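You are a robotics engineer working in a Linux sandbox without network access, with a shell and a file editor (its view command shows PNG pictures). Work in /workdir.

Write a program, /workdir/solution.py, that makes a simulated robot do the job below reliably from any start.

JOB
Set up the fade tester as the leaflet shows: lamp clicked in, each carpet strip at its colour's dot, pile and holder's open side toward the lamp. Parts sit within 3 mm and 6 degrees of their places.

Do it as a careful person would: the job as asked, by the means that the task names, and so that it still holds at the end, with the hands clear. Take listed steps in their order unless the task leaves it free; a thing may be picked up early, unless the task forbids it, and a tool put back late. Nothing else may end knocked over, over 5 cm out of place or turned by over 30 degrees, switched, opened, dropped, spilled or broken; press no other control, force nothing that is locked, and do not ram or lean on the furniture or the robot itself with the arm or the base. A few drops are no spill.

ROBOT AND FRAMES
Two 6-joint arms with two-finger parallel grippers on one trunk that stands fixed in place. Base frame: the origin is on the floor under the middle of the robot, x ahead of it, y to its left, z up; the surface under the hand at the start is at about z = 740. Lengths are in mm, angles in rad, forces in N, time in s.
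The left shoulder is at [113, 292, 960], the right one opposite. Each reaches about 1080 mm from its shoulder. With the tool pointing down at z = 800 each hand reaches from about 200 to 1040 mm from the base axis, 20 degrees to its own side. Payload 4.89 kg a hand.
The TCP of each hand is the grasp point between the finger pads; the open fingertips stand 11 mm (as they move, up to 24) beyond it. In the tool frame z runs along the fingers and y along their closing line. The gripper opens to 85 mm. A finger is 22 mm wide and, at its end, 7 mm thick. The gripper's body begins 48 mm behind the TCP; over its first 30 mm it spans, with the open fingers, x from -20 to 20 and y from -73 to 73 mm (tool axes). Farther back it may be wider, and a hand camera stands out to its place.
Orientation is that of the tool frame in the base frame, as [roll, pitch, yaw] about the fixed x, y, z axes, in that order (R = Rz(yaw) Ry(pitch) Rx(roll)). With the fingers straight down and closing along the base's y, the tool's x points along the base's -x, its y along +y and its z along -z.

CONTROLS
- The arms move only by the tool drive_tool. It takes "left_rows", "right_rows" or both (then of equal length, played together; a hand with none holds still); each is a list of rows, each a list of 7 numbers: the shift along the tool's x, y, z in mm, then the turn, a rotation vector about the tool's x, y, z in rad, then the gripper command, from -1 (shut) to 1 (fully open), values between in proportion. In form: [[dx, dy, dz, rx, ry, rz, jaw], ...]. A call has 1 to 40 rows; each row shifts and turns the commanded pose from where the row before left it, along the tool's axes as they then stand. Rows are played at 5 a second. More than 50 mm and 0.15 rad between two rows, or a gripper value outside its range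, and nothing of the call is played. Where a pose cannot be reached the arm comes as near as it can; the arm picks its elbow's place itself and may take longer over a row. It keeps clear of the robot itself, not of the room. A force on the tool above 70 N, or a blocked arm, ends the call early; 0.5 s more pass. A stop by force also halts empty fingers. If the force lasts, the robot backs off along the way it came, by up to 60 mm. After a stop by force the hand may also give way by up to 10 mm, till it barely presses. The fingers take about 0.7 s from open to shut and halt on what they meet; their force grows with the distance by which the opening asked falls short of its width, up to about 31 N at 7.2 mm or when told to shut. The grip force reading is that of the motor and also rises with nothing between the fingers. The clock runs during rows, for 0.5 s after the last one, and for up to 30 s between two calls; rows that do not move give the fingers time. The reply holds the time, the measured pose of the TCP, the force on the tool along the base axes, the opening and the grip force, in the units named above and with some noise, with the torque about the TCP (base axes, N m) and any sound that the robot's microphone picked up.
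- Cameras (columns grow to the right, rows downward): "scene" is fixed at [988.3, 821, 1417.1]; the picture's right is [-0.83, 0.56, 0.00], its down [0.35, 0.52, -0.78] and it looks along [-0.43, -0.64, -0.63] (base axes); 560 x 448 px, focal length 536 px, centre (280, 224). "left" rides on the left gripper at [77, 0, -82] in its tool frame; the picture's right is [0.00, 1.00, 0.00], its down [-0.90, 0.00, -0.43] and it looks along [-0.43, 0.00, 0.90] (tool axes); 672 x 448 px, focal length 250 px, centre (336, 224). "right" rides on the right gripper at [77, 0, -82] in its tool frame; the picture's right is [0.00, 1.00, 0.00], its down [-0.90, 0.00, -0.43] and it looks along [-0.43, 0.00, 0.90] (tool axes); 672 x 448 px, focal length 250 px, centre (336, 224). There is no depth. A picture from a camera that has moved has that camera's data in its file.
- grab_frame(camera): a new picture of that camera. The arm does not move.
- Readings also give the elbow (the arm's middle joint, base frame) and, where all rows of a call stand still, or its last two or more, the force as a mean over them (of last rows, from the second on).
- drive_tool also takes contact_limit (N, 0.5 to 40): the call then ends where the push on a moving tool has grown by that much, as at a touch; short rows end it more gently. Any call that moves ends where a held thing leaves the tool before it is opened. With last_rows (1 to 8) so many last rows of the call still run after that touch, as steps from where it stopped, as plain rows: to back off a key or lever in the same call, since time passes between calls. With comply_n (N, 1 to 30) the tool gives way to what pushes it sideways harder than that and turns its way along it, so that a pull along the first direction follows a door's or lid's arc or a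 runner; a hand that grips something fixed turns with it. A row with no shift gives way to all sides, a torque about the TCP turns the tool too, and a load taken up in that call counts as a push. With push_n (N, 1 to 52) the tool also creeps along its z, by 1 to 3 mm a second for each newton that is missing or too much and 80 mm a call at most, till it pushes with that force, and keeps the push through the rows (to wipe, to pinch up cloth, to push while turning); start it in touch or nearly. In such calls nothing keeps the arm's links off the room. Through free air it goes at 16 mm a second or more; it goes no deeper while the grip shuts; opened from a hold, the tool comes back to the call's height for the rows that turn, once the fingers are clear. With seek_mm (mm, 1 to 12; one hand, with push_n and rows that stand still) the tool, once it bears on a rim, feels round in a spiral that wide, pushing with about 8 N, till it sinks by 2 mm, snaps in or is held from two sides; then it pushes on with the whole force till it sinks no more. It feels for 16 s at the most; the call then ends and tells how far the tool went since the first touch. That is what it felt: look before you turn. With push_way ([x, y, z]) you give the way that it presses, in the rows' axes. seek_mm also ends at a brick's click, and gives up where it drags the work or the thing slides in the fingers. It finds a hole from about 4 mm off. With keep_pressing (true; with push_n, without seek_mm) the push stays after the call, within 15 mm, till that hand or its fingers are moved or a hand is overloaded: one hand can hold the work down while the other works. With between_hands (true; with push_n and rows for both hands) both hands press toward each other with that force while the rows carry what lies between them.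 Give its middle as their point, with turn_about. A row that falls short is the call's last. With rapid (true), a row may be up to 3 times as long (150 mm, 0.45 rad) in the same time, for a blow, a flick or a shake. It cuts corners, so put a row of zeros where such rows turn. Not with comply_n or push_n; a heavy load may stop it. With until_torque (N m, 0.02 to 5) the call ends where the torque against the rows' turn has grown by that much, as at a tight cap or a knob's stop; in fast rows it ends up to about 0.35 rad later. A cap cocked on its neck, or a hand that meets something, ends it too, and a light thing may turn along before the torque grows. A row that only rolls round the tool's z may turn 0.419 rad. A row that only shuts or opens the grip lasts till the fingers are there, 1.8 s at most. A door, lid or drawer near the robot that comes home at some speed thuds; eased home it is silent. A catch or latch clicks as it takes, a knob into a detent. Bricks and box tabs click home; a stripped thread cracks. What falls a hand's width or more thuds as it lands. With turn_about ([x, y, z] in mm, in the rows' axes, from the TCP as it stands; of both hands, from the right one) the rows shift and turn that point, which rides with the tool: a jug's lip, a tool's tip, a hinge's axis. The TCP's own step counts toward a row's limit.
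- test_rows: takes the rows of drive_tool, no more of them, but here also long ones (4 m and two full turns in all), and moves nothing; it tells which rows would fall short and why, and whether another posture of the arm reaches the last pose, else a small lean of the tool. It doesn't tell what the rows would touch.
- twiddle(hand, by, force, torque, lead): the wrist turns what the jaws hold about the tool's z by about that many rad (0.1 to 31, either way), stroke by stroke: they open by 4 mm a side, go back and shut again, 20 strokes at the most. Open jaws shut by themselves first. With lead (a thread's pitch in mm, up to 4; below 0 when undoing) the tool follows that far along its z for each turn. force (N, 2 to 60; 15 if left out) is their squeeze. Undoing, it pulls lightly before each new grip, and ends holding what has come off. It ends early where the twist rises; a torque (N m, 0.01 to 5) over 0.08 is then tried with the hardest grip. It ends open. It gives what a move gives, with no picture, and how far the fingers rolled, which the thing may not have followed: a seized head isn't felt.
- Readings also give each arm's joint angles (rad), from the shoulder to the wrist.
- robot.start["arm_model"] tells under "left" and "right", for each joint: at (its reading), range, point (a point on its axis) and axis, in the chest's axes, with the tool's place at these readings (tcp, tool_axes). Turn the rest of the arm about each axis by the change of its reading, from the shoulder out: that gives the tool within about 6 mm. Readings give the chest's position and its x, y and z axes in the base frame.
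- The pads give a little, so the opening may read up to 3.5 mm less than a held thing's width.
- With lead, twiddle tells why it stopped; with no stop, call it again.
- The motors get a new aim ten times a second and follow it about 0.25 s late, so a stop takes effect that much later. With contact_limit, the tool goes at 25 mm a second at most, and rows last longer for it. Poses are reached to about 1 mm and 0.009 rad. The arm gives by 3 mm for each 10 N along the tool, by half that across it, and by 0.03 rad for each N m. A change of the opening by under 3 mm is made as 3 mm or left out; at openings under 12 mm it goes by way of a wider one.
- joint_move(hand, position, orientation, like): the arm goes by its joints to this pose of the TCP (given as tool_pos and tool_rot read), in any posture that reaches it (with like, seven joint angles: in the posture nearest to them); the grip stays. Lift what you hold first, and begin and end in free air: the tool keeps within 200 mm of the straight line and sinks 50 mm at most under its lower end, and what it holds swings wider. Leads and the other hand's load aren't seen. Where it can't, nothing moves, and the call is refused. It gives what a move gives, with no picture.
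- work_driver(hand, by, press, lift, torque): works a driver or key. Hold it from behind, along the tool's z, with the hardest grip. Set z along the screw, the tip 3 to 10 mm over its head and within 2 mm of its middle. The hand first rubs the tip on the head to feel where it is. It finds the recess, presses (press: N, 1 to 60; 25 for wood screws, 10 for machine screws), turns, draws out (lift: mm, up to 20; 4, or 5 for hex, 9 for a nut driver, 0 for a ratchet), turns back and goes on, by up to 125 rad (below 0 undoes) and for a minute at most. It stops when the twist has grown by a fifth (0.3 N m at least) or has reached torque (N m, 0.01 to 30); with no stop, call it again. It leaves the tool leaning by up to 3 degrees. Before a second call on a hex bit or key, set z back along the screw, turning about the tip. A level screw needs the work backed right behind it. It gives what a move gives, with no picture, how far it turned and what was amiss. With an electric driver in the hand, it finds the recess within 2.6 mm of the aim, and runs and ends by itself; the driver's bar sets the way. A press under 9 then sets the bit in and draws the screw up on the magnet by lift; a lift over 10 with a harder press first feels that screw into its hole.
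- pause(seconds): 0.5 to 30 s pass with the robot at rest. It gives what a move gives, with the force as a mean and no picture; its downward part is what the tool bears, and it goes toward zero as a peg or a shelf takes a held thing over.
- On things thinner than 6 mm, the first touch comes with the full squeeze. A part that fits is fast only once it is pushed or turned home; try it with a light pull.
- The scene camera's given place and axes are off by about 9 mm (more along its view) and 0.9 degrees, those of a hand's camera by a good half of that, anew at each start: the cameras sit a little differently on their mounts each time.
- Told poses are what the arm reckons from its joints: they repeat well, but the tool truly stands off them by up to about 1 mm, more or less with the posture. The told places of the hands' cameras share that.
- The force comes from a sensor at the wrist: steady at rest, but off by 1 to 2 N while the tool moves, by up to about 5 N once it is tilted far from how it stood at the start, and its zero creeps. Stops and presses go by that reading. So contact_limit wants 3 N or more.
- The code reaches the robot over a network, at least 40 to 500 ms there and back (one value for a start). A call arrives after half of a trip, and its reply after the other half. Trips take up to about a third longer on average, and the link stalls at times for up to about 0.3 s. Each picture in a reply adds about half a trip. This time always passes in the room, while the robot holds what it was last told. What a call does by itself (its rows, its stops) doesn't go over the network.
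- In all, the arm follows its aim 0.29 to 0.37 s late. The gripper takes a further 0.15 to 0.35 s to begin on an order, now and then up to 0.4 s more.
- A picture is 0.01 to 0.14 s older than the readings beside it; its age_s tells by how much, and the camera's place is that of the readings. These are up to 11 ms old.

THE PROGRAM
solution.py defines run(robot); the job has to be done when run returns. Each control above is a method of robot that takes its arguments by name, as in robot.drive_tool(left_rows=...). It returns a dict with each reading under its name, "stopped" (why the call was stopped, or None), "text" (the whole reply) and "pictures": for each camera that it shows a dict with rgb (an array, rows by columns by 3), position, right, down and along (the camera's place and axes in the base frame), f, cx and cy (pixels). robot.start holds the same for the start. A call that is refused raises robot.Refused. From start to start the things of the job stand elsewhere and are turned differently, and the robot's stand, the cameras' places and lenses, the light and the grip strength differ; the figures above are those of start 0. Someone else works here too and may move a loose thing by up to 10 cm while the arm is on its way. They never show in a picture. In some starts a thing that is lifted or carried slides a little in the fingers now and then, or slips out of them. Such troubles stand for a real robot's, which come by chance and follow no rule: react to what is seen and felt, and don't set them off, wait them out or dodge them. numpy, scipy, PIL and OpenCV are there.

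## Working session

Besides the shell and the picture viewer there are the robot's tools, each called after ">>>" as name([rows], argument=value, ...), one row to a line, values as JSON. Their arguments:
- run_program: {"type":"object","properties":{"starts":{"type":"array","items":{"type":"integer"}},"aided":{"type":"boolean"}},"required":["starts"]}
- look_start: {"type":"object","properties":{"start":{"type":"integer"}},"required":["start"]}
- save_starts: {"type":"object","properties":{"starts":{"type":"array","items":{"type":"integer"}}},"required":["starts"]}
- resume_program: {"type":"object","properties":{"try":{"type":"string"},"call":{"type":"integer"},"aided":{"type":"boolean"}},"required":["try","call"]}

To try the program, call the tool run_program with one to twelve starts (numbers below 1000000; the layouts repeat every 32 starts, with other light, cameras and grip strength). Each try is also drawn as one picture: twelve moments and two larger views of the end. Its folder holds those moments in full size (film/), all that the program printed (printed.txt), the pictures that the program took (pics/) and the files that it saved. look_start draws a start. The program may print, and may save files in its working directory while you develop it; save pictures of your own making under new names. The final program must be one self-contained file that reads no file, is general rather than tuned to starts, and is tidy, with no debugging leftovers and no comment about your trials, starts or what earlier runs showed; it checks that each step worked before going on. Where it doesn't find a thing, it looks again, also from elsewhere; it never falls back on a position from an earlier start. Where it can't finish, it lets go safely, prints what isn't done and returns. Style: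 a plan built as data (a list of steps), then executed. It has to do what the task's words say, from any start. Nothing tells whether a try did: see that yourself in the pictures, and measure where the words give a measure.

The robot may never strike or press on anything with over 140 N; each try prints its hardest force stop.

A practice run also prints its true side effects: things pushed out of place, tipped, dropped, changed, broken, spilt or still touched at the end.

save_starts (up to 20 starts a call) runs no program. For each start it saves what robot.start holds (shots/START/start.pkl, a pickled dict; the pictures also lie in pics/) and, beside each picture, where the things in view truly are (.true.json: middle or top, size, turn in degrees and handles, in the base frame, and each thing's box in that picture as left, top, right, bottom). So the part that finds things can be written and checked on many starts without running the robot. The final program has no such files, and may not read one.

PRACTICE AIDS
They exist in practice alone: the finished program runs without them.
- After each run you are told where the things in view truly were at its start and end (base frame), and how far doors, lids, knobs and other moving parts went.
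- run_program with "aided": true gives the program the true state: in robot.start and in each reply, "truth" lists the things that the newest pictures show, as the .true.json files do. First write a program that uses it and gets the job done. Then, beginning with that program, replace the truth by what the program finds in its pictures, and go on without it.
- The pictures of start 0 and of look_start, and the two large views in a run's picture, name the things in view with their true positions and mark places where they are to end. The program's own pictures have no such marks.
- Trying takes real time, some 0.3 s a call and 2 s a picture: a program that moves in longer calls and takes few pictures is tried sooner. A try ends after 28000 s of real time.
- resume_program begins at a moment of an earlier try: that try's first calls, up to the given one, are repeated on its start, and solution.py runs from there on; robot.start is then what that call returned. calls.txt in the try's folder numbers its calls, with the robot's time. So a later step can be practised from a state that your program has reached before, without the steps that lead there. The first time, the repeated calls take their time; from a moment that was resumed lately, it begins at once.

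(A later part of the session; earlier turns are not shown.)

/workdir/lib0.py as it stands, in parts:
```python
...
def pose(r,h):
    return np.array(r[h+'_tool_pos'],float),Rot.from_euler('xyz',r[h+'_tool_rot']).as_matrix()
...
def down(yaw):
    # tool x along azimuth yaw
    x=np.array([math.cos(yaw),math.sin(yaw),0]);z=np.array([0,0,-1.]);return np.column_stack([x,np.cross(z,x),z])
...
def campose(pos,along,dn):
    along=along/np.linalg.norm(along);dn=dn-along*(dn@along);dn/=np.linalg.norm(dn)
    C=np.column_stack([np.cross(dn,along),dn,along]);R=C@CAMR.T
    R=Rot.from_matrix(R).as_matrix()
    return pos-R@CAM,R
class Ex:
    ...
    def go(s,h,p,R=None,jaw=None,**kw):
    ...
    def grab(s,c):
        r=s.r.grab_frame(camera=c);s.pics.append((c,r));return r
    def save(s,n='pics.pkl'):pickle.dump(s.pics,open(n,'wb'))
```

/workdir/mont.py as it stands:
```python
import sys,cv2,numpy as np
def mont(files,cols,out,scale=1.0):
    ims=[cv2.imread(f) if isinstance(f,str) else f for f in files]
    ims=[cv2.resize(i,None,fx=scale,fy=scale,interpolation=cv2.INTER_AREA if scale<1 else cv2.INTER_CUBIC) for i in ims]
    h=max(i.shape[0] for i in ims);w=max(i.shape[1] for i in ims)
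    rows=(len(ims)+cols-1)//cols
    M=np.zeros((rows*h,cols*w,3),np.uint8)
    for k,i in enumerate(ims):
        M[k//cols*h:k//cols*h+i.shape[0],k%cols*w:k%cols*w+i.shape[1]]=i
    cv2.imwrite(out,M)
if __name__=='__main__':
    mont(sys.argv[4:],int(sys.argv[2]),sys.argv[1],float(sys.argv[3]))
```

>>> run_program(starts=[0])

```text
start 0: the program ran to its end; ended at 19 s after 23 calls; force stops 0; side effects: none; picture: runs/004_start0/film.png
truly, at the start (base frame, mm): strip holder middle [795.0, 457.0, 773.0], turned 64.0 degrees; red fade strip middle [725.0, 216.0, 795.0], turned -140.0 degrees; black hood middle [381.0, -79.0, 754.0], turned -4.0 degrees; strip holder middle [754.0, 364.0, 773.0], turned 80.0 degrees; blue fade strip middle [650.0, 304.0, 795.0], turned -140.0 degrees; black hood middle [346.0, -23.0, 754.0], turned 163.0 degrees; strip holder middle [816.0, 329.0, 773.0], turned 101.0 degrees; green fade strip middle [762.0, 171.0, 795.0], turned -140.0 degrees; black hood middle [556.0, -64.0, 754.0], turned -55.0 degrees; strip holder middle [856.0, 256.0, 773.0], turned 48.0 degrees; yellow fade strip middle [687.0, 260.0, 795.0], turned -140.0 degrees; black hood middle [392.0, 90.0, 754.0], turned -146.0 degrees; amber filter sleeve middle [503.0, -111.0, 795.0], turned -146.0 degrees; clear filter sleeve middle [535.0, -202.0, 802.0], turned 27.0 degrees; lamp lid middle [523.0, 228.0, 756.0], turned -12.0 degrees; lamp tube middle [476.0, 8.0, 800.0], turned -134.0 degrees
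truly, at the end (base frame, mm): strip holder middle [795.0, 457.0, 773.0], turned 64.0 degrees; red fade strip middle [725.0, 216.0, 795.0], turned -140.0 degrees; black hood middle [381.0, -79.0, 754.0], turned -4.0 degrees; strip holder middle [754.0, 364.0, 773.0], turned 80.0 degrees; blue fade strip middle [650.0, 304.0, 795.0], turned -140.0 degrees; black hood middle [346.0, -23.0, 754.0], turned 163.0 degrees; strip holder middle [816.0, 329.0, 773.0], turned 101.0 degrees; green fade strip middle [762.0, 171.0, 795.0], turned -140.0 degrees; black hood middle [556.0, -64.0, 754.0], turned -55.0 degrees; strip holder middle [856.0, 256.0, 773.0], turned 48.0 degrees; yellow fade strip middle [687.0, 260.0, 795.0], turned -140.0 degrees; black hood middle [392.0, 90.0, 754.0], turned -146.0 degrees; amber filter sleeve middle [503.0, -111.0, 795.0], turned -146.0 degrees; clear filter sleeve middle [535.0, -202.0, 802.0], turned 27.0 degrees; lamp lid middle [523.0, 228.0, 756.0], turned -12.0 degrees; lamp tube middle [476.0, 8.0, 800.0], turned -134.0 degrees
[-0.57768202  0.65989062  0.48044548]
time: 1.1
left_tool_pos: [622.3, 507.6, 1019.4]
left_tool_rot: [-3.142, 0.0, 3.142]
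left_contact_force: [0.2, -0.6, 0.4]
left_ft_torque: [0.11, 0.04, 0.03]
left_finger_gap: 85.2
left_gripper_force: 0.1
left_joint angles: [-0.393, 0.185, 0.0, 1.686, 1.873, 1.571, -0.393]
left_elbow: [134.9, 444.0, 1378.0]
right_tool_pos: [558.8, -38.4, 1079.9]
right_tool_rot: [3.141, 0.002, -3.141]
right_contact_force: [0.1, 0.2, -0.5]
right_ft_torque: [-0.03, 0.01, -0.01]
right_finger_gap: 85.2
right_gripper_force: 0.0
right_joint angles: [0.438, 0.295, 0.0, 1.391, 1.688, 1.571, 0.438]
right_elbow: [168.8, -361.1, 1367.0]
right joints allow a turn about the tool's z of: [2.618, -3.491]
chest position: [0.2, -0.1, 960.0]
chest axes: [[1.0, 0.0, -0.0002], [0.0, 1.0, 0.0], [0.0002, 0.0, 1.0]]
dict_keys(['stopped', 'text', 'time', 'left_tool_pos', 'left_tool_rot', 'left_contact_force', 'left_ft_torque', 'left_finger_gap', 'left_gripper_force', 'left_joint angles', 'left_elbow', 'right_tool_pos', 'right_tool_rot', 'right_contact_force', 'right_ft_torque', 'right_finger_gap', 'right_gripper_force', 'right_joint angles', 'right_elbow', "right joints allow a turn about the tool's z of", 'chest position', 'chest axes', 'pictures']) dict_keys([])
taken
```

```bash
cd /workdir && ls -R runs/004_start0 | head -70; cat runs/004_start0/calls.txt; ls; python3 -c "
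import cv2,glob
from mont import mont
f=sorted(glob.glob('runs/004_start0/pics/*right.png'));print(f)
ims=[cv2.rotate(cv2.imread(x),cv2.ROTATE_180) for x in f[-11:]]
mont(ims[:1],1,'view/a.png',2.5)
mont(ims[1:5],2,'view/b.png',1.4)
mont(ims[5:9],2,'view/c.png',1.4)
mont(ims[9:],2,'view/d.png',1.4)
"
```

```text
runs/004_start0:
calls.txt
film
film.png
pics
pics.pkl
printed.txt
solution.py

runs/004_start0/film:
00_0s.png
01_0s.png
02_5s.png
03_5s.png
04_5s.png
05_11s.png
06_11s.png
07_17s.png
08_17s.png
09_17s.png
10_19s.png
11_19s.png

runs/004_start0/pics:
000_left.json
000_left.png
000_right.json
000_right.png
000_scene.json
000_scene.png
003_right.json
003_right.png
006_right.json
006_right.png
008_right.json
008_right.png
010_right.json
010_right.png
012_right.json
012_right.png
015_right.json
015_right.png
017_right.json
017_right.png
019_right.json
019_right.png
021_right.json
021_right.png
024_right.json
024_right.png
026_right.json
026_right.png
1 1.1 s drive_tool
2 3.4 s drive_tool
3 3.6 s grab_frame
4 5.2 s drive_tool
5 5.3 s grab_frame
6 6.8 s drive_tool
7 6.9 s grab_frame
8 8.2 s drive_tool
9 8.4 s grab_frame
10 9.4 s drive_tool
11 9.5 s grab_frame
12 10.5 s drive_tool
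13 10.6 s grab_frame
14 12.0 s drive_tool
15 12.2 s grab_frame
16 13.6 s drive_tool
17 13.7 s grab_frame
18 15.1 s drive_tool
19 15.2 s grab_frame
20 16.6 s drive_tool
21 16.7 s grab_frame
22 18.4 s drive_tool
23 18.6 s grab_frame
ex1.py
lib0.py
mont.py
pics
runs
shots
solution.py
start0
t1.py
tab.py
view
['runs/004_start0/pics/000_right.png', 'runs/004_start0/pics/003_right.png', 'runs/004_start0/pics/006_right.png', 'runs/004_start0/pics/008_right.png', 'runs/004_start0/pics/010_right.png', 'runs/004_start0/pics/012_right.png', 'runs/004_start0/pics/015_right.png', 'runs/004_start0/pics/017_right.png', 'runs/004_start0/pics/019_right.png', 'runs/004_start0/pics/021_right.png', 'runs/004_start0/pics/024_right.png', 'runs/004_start0/pics/026_right.png']
```

View /workdir/view/a.png

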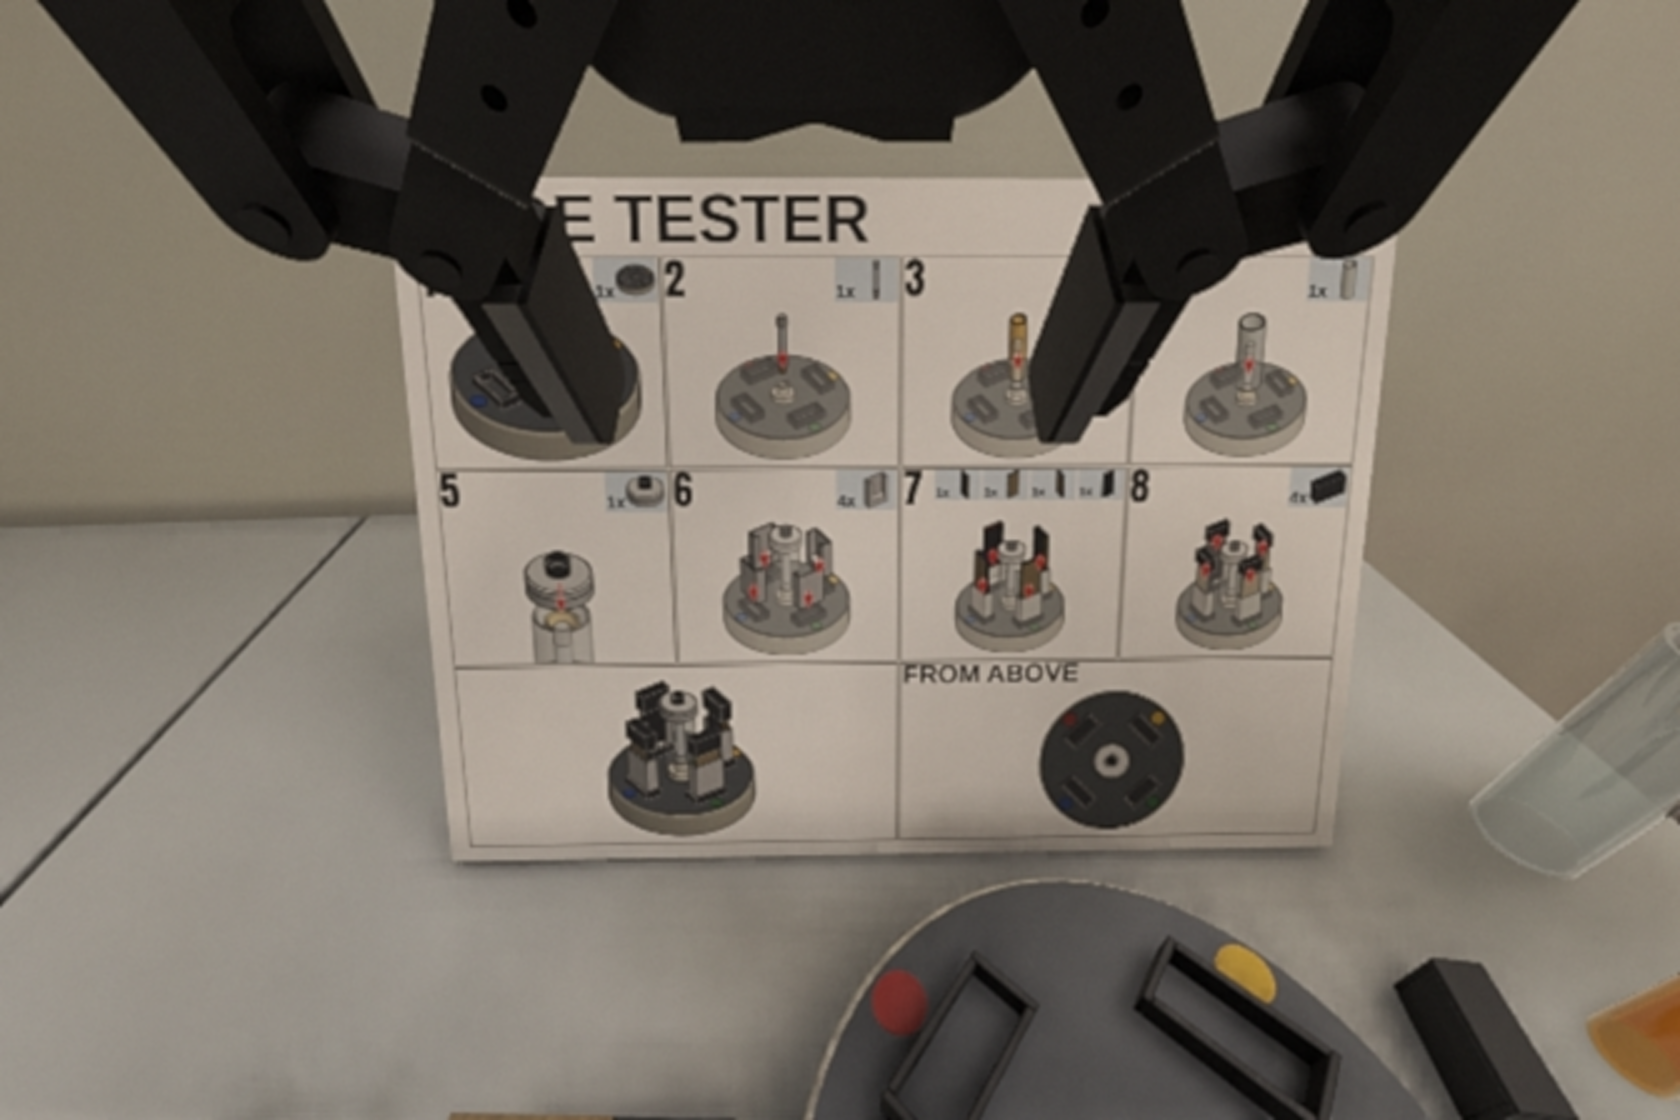

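View /workdir/view/b.png

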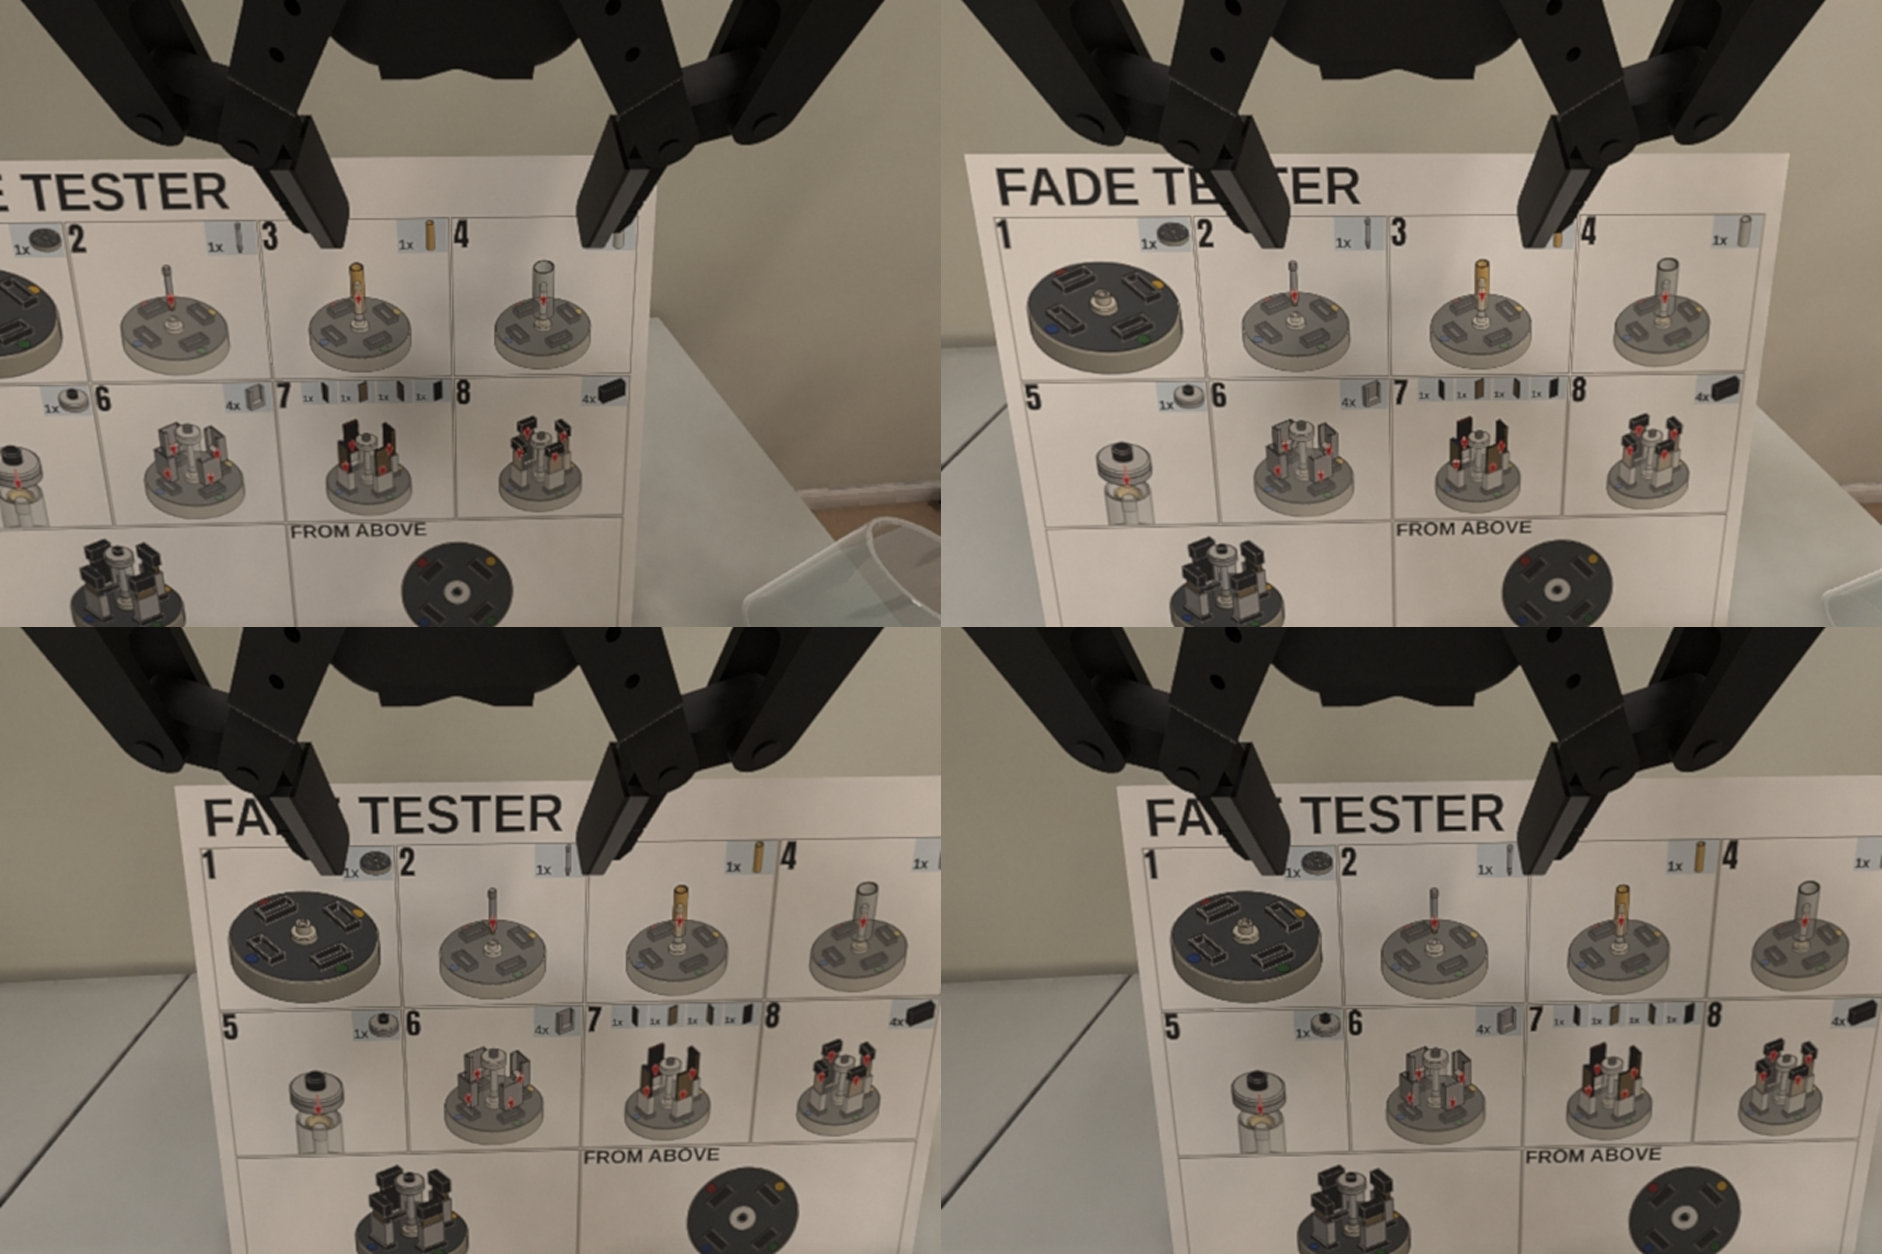

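```bash
cd /workdir && python3 -c "
import cv2,glob
from mont import mont
f=sorted(glob.glob('runs/004_start0/pics/*right.png'))
ims=[cv2.rotate(cv2.imread(x),cv2.ROTATE_180) for x in f[-11:]]
mont([ims[7][110:330,130:560],ims[9][130:350,130:560]],1,'view/a.png',3.6)
"
```

```text
(no output)
```

View /workdir/view/a.png

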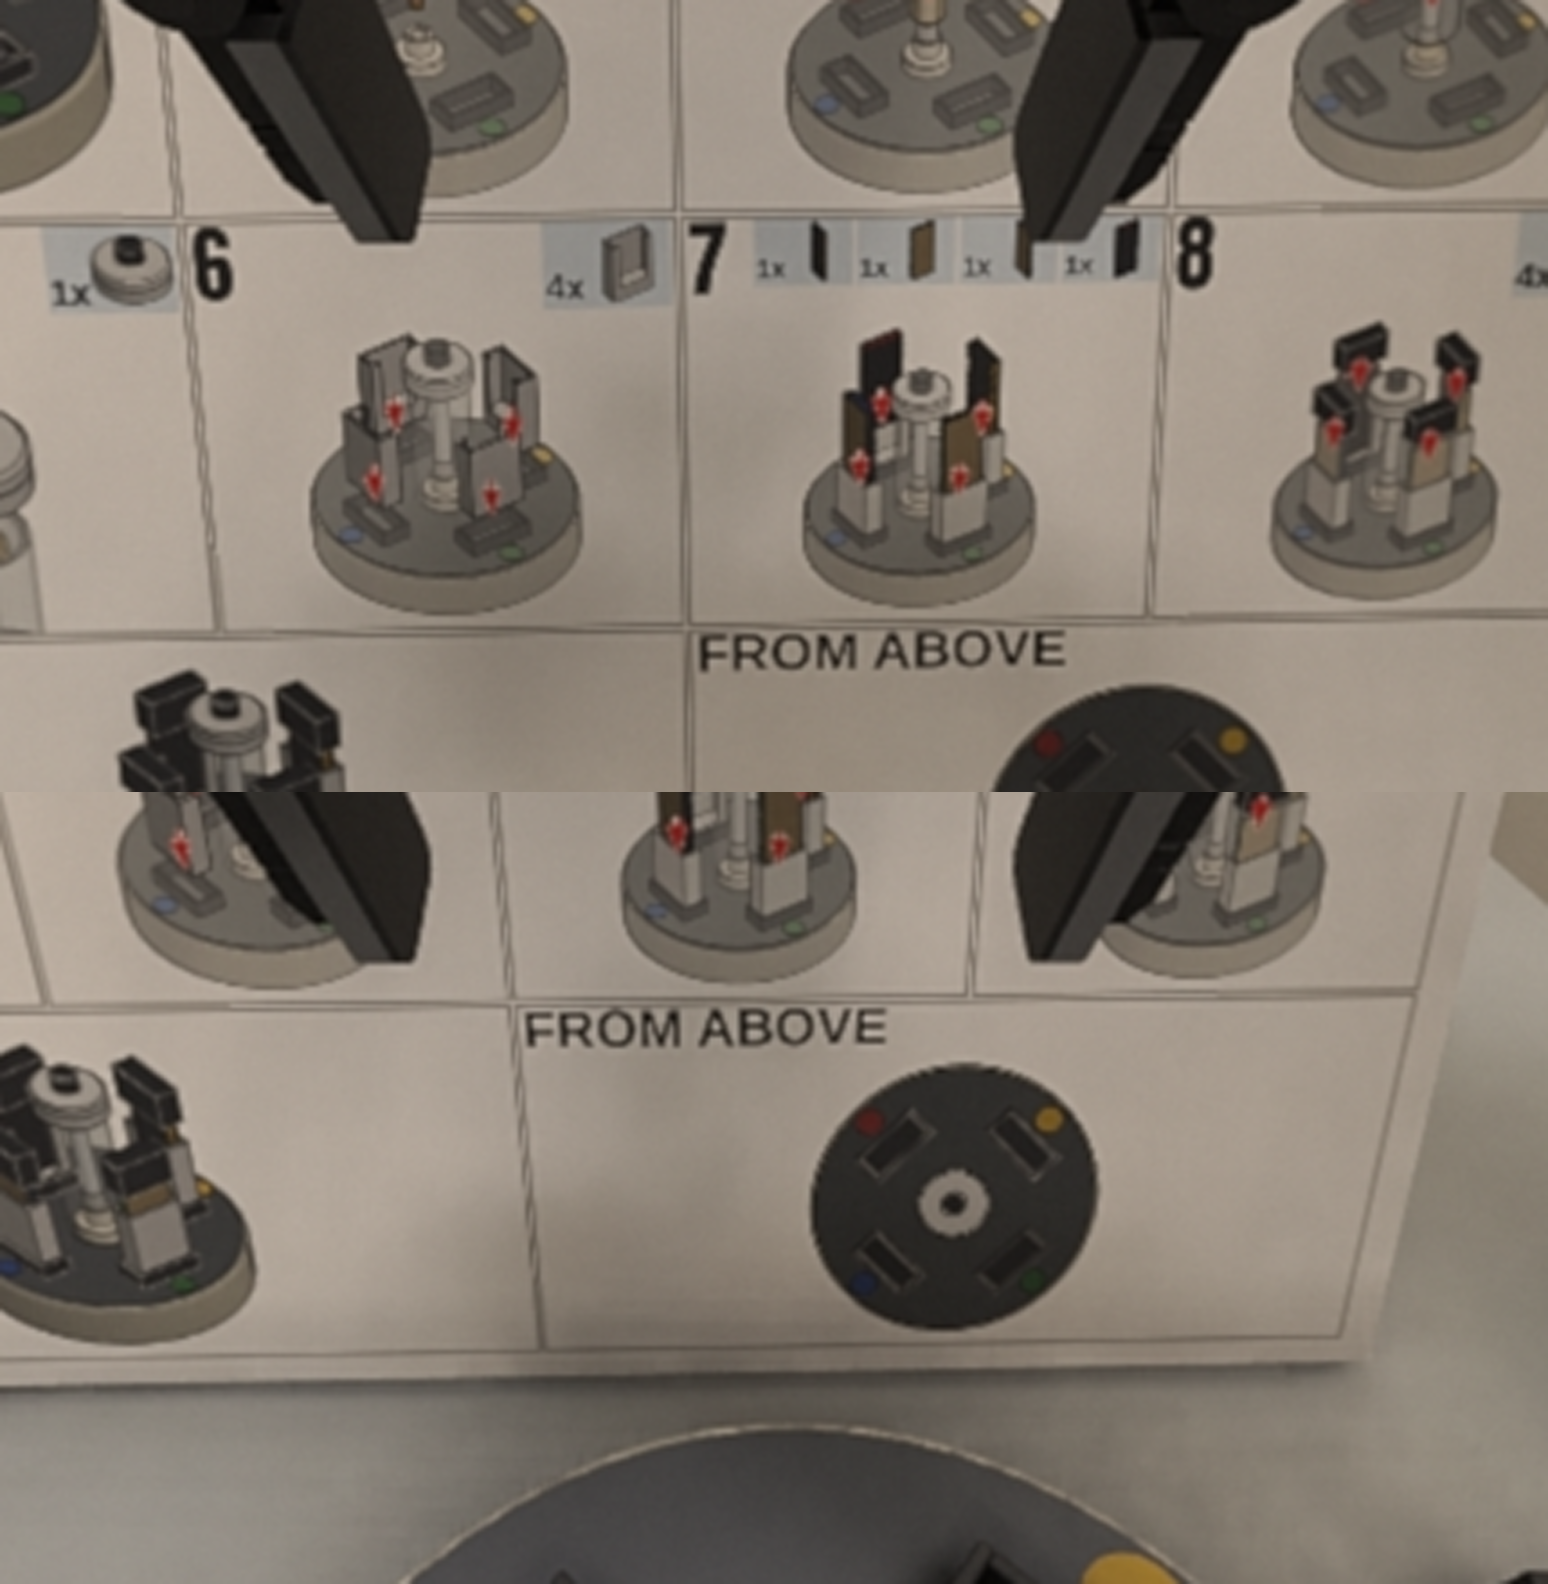

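```bash
cd /workdir && cat > ex2.py <<'E'
def run(robot):
    e=Ex(robot)
    print(robot.start['truth'][:2] if isinstance(robot.start['truth'],list) else robot.start['truth'])
    print(robot.start['text'][-1500:])
    e.go('left',[500,600,1100],jaw=1)
    e.go('right',[558,-38,1080],jaw=1)
    def look(h,target,az,el,d):
        # camera at azimuth az (deg) of the target, elevation el
        az=math.radians(az);el=math.radians(el)
        nn=np.array([math.cos(az)*math.cos(el),math.sin(az)*math.cos(el),math.sin(el)])
        dn=np.array([-math.cos(az)*math.sin(el),-math.sin(az)*math.sin(el),math.cos(el)])
        p,R=campose(np.array(target)+nn*d,-nn,dn)
        e.go(h,p,R);r=e.grab(h);r['pose']=pose(e.last,h);r['joints']=e.last[h+'_joint angles']
        print(h,target,np.round(p),np.round(e.last[h+'_tool_pos']-p,1),e.last[h+'_joint angles'])
    def up(h,z=1000):
        p,R=pose(e.last,h);e.go(h,[p[0],p[1],max(z,p[2])])
    T=[636,70,775]
    for az in [180,135,90,45]: look('right',T,az,64,190)
    for az in [90,180,225,270,300]: look('right',T,az,80,165)
    look('right',T,225,45,170);look('right',T,160,40,170)
    up('right')
    for az in [140,180,225]: look('right',[476,8,800],az,45,170)
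    up('right')
    for az in [180,225]: look('right',[503,-111,810],az,45,170)
    up('right')
    for az in [180,225]: look('right',[535,-202,820],az,45,170)
    up('right')
    for az in [180,120]: look('right',[381,-79,760],az,55,140)
    up('right')
    e.go('right',[450,-400,1100],down(math.pi))
    up('left')
    for az in [180,130,90]: look('left',[523,228,760],az,45,150)
    up('left')
    for az in [220,180,130,90,50]: look('left',[668,282,810],az,45,160)
    up('left')
    for az in [60,100,150,200]: look('left',[795,457,780],az,50,140)
    for az in [150,60]: look('left',[795,457,790],az,80,130)
    up('left')
    for az in [130,180]: look('left',[705,238,830],az,80,140)
    print(e.pics[-1][1]['truth'])
    e.save()
E
cat lib0.py ex2.py > solution.py
```

```text
(no output)
```

>>> run_program(starts=[0], aided=true)

```text
start 0: the program ran to its end; ended at 104 s after 84 calls; force stops 0; side effects: none; picture: runs/005_start0/film.png
truly, at the start (base frame, mm): strip holder middle [795.0, 457.0, 773.0], turned 64.0 degrees; red fade strip middle [725.0, 216.0, 795.0], turned -140.0 degrees; black hood middle [381.0, -79.0, 754.0], turned -4.0 degrees; strip holder middle [754.0, 364.0, 773.0], turned 80.0 degrees; blue fade strip middle [650.0, 304.0, 795.0], turned -140.0 degrees; black hood middle [346.0, -23.0, 754.0], turned 163.0 degrees; strip holder middle [816.0, 329.0, 773.0], turned 101.0 degrees; green fade strip middle [762.0, 171.0, 795.0], turned -140.0 degrees; black hood middle [556.0, -64.0, 754.0], turned -55.0 degrees; strip holder middle [856.0, 256.0, 773.0], turned 48.0 degrees; yellow fade strip middle [687.0, 260.0, 795.0], turned -140.0 degrees; black hood middle [392.0, 90.0, 754.0], turned -146.0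 degrees; amber filter sleeve middle [503.0, -111.0, 795.0], turned -146.0 degrees; clear filter sleeve middle [535.0, -202.0, 802.0], turned 27.0 degrees; lamp lid middle [523.0, 228.0, 756.0], turned -12.0 degrees; lamp tube middle [476.0, 8.0, 800.0], turned -134.0 degrees
truly, at the end (base frame, mm): strip holder middle [795.0, 457.0, 773.0], turned 64.0 degrees; red fade strip middle [725.0, 216.0, 795.0], turned -140.0 degrees; black hood middle [381.0, -79.0, 754.0], turned -4.0 degrees; strip holder middle [754.0, 364.0, 773.0], turned 80.0 degrees; blue fade strip middle [650.0, 304.0, 795.0], turned -140.0 degrees; black hood middle [346.0, -23.0, 754.0], turned 163.0 degrees; strip holder middle [816.0, 329.0, 773.0], turned 101.0 degrees; green fade strip middle [762.0, 171.0, 795.0], turned -140.0 degrees; black hood middle [556.0, -64.0, 754.0], turned -55.0 degrees; strip holder middle [856.0, 256.0, 773.0], turned 48.0 degrees; yellow fade strip middle [687.0, 260.0, 795.0], turned -140.0 degrees; black hood middle [392.0, 90.0, 754.0], turned -146.0 degrees; amber filter sleeve middle [503.0, -111.0, 795.0], turned -146.0 degrees; clear filter sleeve middle [535.0, -202.0, 802.0], turned 27.0 degrees; lamp lid middle [523.0, 228.0, 756.0], turned -12.0 degrees; lamp tube middle [476.0, 8.0, 800.0], turned -134.0 degrees
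9]
left [705, 238, 830] [723. 217. 868.] [-0.5  0.3  0.4] [0.164, 0.714, 0.0, 1.274, 1.784, 1.747, -0.698]
left [705, 238, 830] [733. 238. 868.] [-0.5  0.4  0.8] [0.061, 0.738, 0.0, 1.211, 1.681, 1.546, 0.061]
[{'name': 'strip holder', 'centre': [795.0, 457.0, 773.0], 'size': [46.0, 18.0, 66.0], 'yaw': 64.0, 'tilt': 0, 'foot_top_z': [740.0, 806.0]}, {'name': 'red fade strip', 'centre': [725.0, 216.0, 795.0], 'size': [39.0, 11.0, 95.0], 'yaw': -140.0, 'tilt': 0, 'foot_top_z': [748.0, 843.0]}, {'name': 'black hood', 'centre': [381.0, -79.0, 754.0], 'size': [46.0, 18.0, 29.0], 'yaw': -4.0, 'tilt': 0, 'foot_top_z': [740.0, 769.0]}, {'name': 'strip holder', 'centre': [754.0, 364.0, 773.0], 'size': [46.0, 18.0, 66.0], 'yaw': 80.0, 'tilt': 0, 'foot_top_z': [740.0, 806.0]}, {'name': 'blue fade strip', 'centre': [650.0, 304.0, 795.0], 'size': [39.0, 11.0, 95.0], 'yaw': -140.0, 'tilt': 0, 'foot_top_z': [748.0, 843.0]}, {'name': 'black hood', 'centre': [346.0, -23.0, 754.0], 'size': [46.0, 18.0, 29.0], 'yaw': 163.0, 'tilt': 0, 'foot_top_z': [740.0, 769.0]}, {'name': 'strip holder', 'centre': [816.0, 329.0, 773.0], 'size': [46.0, 18.0, 66.0], 'yaw': 101.0, 'tilt': 0, 'foot_top_z': [740.0, 806.0]}, {'name': 'green fade strip', 'centre': [762.0, 171.0, 795.0], 'size': [39.0, 11.0, 95.0], 'yaw': -140.0, 'tilt': 0, 'foot_top_z': [748.0, 843.0]}, {'name': 'black hood', 'centre': [556.0, -64.0, 754.0], 'size': [46.0, 18.0, 29.0], 'yaw': -55.0, 'tilt': 0, 'foot_top_z': [740.0, 769.0]}, {'name': 'strip holder', 'centre': [856.0, 256.0, 773.0], 'size': [46.0, 18.0, 66.0], 'yaw': 48.0, 'tilt': 0, 'foot_top_z': [740.0, 806.0]}, {'name': 'yellow fade strip', 'centre': [687.0, 260.0, 795.0], 'size': [39.0, 11.0, 95.0], 'yaw': -140.0, 'tilt': 0, 'foot_top_z': [748.0, 843.0]}, {'name': 'black hood',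 'centre': [392.0, 90.0, 754.0], 'size': [46.0, 18.0, 29.0], 'yaw': -146.0, 'tilt': 0, 'foot_top_z': [740.0, 769.0]}, {'name': 'amber filter sleeve', 'centre': [503.0, -111.0, 795.0], 'size': [27.0, 27.0, 110.0], 'yaw': -146.0, 'tilt': 0, 'foot_top_z': [740.0, 850.0]}, {'name': 'clear filter sleeve', 'centre': [535.0, -202.0, 802.0], 'size': [44.0, 44.0, 125.0], 'yaw': 27.0, 'tilt': 0, 'foot_top_z': [740.0, 865.0]}, {'name': 'lamp lid', 'centre': [523.0, 228.0, 756.0], 'size': [52.0, 52.0, 32.0], 'yaw': -12.0, 'tilt': 0, 'foot_top_z': [740.0, 772.0]}, {'name': 'lamp tube', 'centre': [476.0, 8.0, 800.0], 'size': [15.0, 15.0, 103.0], 'yaw': -134.0, 'tilt': 0, 'foot_top_z': [748.0, 851.0]}]
```

```bash
cd /workdir && tail -42 runs/005_start0/printed.txt | cut -c1-200 | head -40; python3 -c "
import cv2,glob,pickle
from mont import mont
P=pickle.load(open('runs/005_start0/pics.pkl','rb'))
ims=[cv2.rotate(r['pictures'][c]['rgb'][:,:,::-1].copy(),cv2.ROTATE_180) for c,r in P]
print(len(ims))
mont([ims[i] for i in (0,2,5,7,9,10)],2,'view/a.png',1.25)
mont([i[110:370,206:466] for i in ims[11:23]],4,'view/b.png',1.8)
mont([i[90:390,186:486] for i in ims[23:]],4,'view/c.png',1.5)
"
```

```text
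right_gripper_force: 0.0
right_joint angles: [0.438, 0.339, 0.0, 1.548, 1.887, 1.571, 0.438]
right_elbow: [185.0, -354.2, 1360.8]
chest position: [0.0, -0.1, 960.0]
chest axes: [[1.0, 0.0, 0.0], [0.0, 1.0, 0.0], [0.0, 0.0, 1.0]]
right [636, 70, 775] [630.  70. 864.] [-1.  -0.7 -0. ] [0.532, 0.737, 0.0, 1.279, 2.014, 1.578, 0.532]
right [636, 70, 775] [632.  74. 864.] [ 0.4  0.4 -0.1] [0.536, 0.747, 0.0, 1.264, 2.016, 1.578, 1.325]
right [636, 70, 775] [636.  76. 864.] [-0.7 -0.4 -0.8] [0.534, 0.756, 0.0, 1.244, 1.997, 1.576, 2.107]
right [636, 70, 775] [640.  74. 864.] [ 0.6  0.6 -0. ] [0.529, 0.764, 0.0, 1.227, 1.986, 1.573, 2.883]
right [636, 70, 775] [636.  46. 838.] [-0.3 -0.2  0.5] [0.419, 0.689, 0.0, 1.499, 2.302, 1.328, 2.0]
right [636, 70, 775] [660.  70. 838.] [ 0.1 -0.4 -0.9] [0.471, 0.939, 0.0, 0.934, 1.63, 1.445, 0.456]
right [636, 70, 775] [653.  87. 838.] [-0.   0.7  0.6] [0.555, 0.998, 0.0, 0.812, 1.545, 1.635, -0.22]
right [636, 70, 775] [636.  94. 838.] [-0.2 -0.2  0.2] [0.621, 0.92, 0.0, 0.99, 1.742, 1.787, -0.932]
right [636, 70, 775] [624.  90. 838.] [ 0.5 -0.7 -0.1] [0.642, 0.826, 0.0, 1.204, 2.004, 1.836, -1.45]
right [636, 70, 775] [622.  56. 844.] [-0.7  0.   0.5] [0.49, 0.641, 0.0, 1.658, 2.628, 1.482, -0.276]
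right [636, 70, 775] [611.  79. 842.] [-0.2  0.4 -0.1] [0.67, 0.724, 0.0, 1.503, 2.463, 1.929, 0.97]
right [476, 8, 800] [460.  21. 869.] [-0.3  0.1 -0.9] [0.744, 0.445, 0.0, 1.826, 2.318, 1.908, 1.431]
right [476, 8, 800] [456.   8. 869.] [ 0.2 -0.1  0.3] [0.681, 0.361, 0.0, 2.032, 2.667, 1.782, 0.656]
right [476, 8, 800] [462.  -6. 869.] [ 0.6 -0.4  0.1] [0.529, 0.312, 0.0, 2.128, 2.765, 1.489, -0.246]
right [503, -111, 810] [ 483. -111.  879.] [-0.1  0.5 -0.7] [0.438, 0.218, 0.0, 2.22, 2.749, 1.707, 0.417]
right [503, -111, 810] [ 489. -125.  879.] [ 0.1 -0.1  0.8] [0.262, 0.173, 0.0, 2.272, 2.744, 1.407, -0.501]
right [535, -202, 820] [ 515. -202.  889.] [-0.4  0.3 -0.3] [0.213, 0.143, 0.0, 2.285, 2.758, 1.639, 0.206]
right [535, -202, 820] [ 521. -216.  889.] [ 0.2  0.2 -0.2] [0.03, 0.113, 0.0, 2.295, 2.667, 1.339, -0.726]
right [381, -79, 760] [390. -79. 807.] [-1.2 -0.8  0.1] [0.564, 0.295, 0.0, 2.299, 2.731, 1.662, 0.553]
right [381, -79, 760] [386. -87. 807.] [ 0.6  0.5 -0.5] [0.592, 0.312, 0.0, 2.208, 2.51, 1.735, 1.637]
left [523, 228, 760] [517. 228. 814.] [-0.3 -0.3 -0.5] [0.15, 0.326, 0.0, 2.367, 3.028, 1.62, 0.14]
left [523, 228, 760] [519. 233. 814.] [ 0.8  0.9 -0.1] [-0.023, 0.293, 0.0, 2.358, 2.868, 1.307, -0.867]
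left [523, 228, 760] [523. 234. 814.] [-0.4 -0.5  0.1] [-0.061, 0.307, 0.0, 2.222, 2.512, 1.232, -1.635]
left [668, 282, 810] [658. 274. 872.] [-0.4 -0.5 -0. ] [0.117, 0.424, 0.0, 1.909, 2.571, 1.813, 0.782]
left [668, 282, 810] [655. 282. 872.] [-0.2 -0.4 -0.7] [0.009, 0.377, 0.0, 2.023, 2.738, 1.574, 0.005]
left [668, 282, 810] [660. 292. 872.] [-0.1  0.2 -0.5] [-0.129, 0.379, 0.0, 1.969, 2.536, 1.279, -0.969]
left [668, 282, 810] [668. 295. 872.] [0.  1.2 0.6] [-0.15, 0.447, 0.0, 1.775, 2.166, 1.237, -1.737]
left [668, 282, 810] [676. 292. 872.] [-0.1 -0.4  0.6] [-0.099, 0.552, 0.0, 1.546, 1.85, 1.34, -2.398]
left [795, 457, 780] [792. 453. 827.] [ 0.4  0.5 -0.9] [-0.288, 0.808, 0.0, 1.223, 1.845, 1.395, -2.402]
left [795, 457, 780] [796. 452. 827.] [-0.1 -0.3  0.7] [-0.309, 0.74, 0.0, 1.389, 2.093, 1.323, -1.71]
left [795, 457, 780] [799. 454. 827.] [-1.  -0.8 -0.2] [-0.288, 0.689, 0.0, 1.555, 2.424, 1.391, -0.792]
left [795, 457, 780] [800. 459. 827.] [0.4 0.3 0.4] [-0.227, 0.693, 0.0, 1.573, 2.517, 1.597, 0.12]
left [795, 457, 790] [821. 442. 818.] [-0.4 -0.4 -0.2] [-0.152, 0.937, 0.0, 0.997, 1.716, 1.74, -0.658]
left [795, 457, 790] [780. 431. 818.] [ 0.7  0.3 -0. ] [-0.129, 0.705, 0.0, 1.555, 2.428, 1.789, -2.239]
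left [705, 238, 830] [723. 217. 868.] [-0.5  0.3  0.4] [0.164, 0.714, 0.0, 1.274, 1.784, 1.747, -0.698]
36
```

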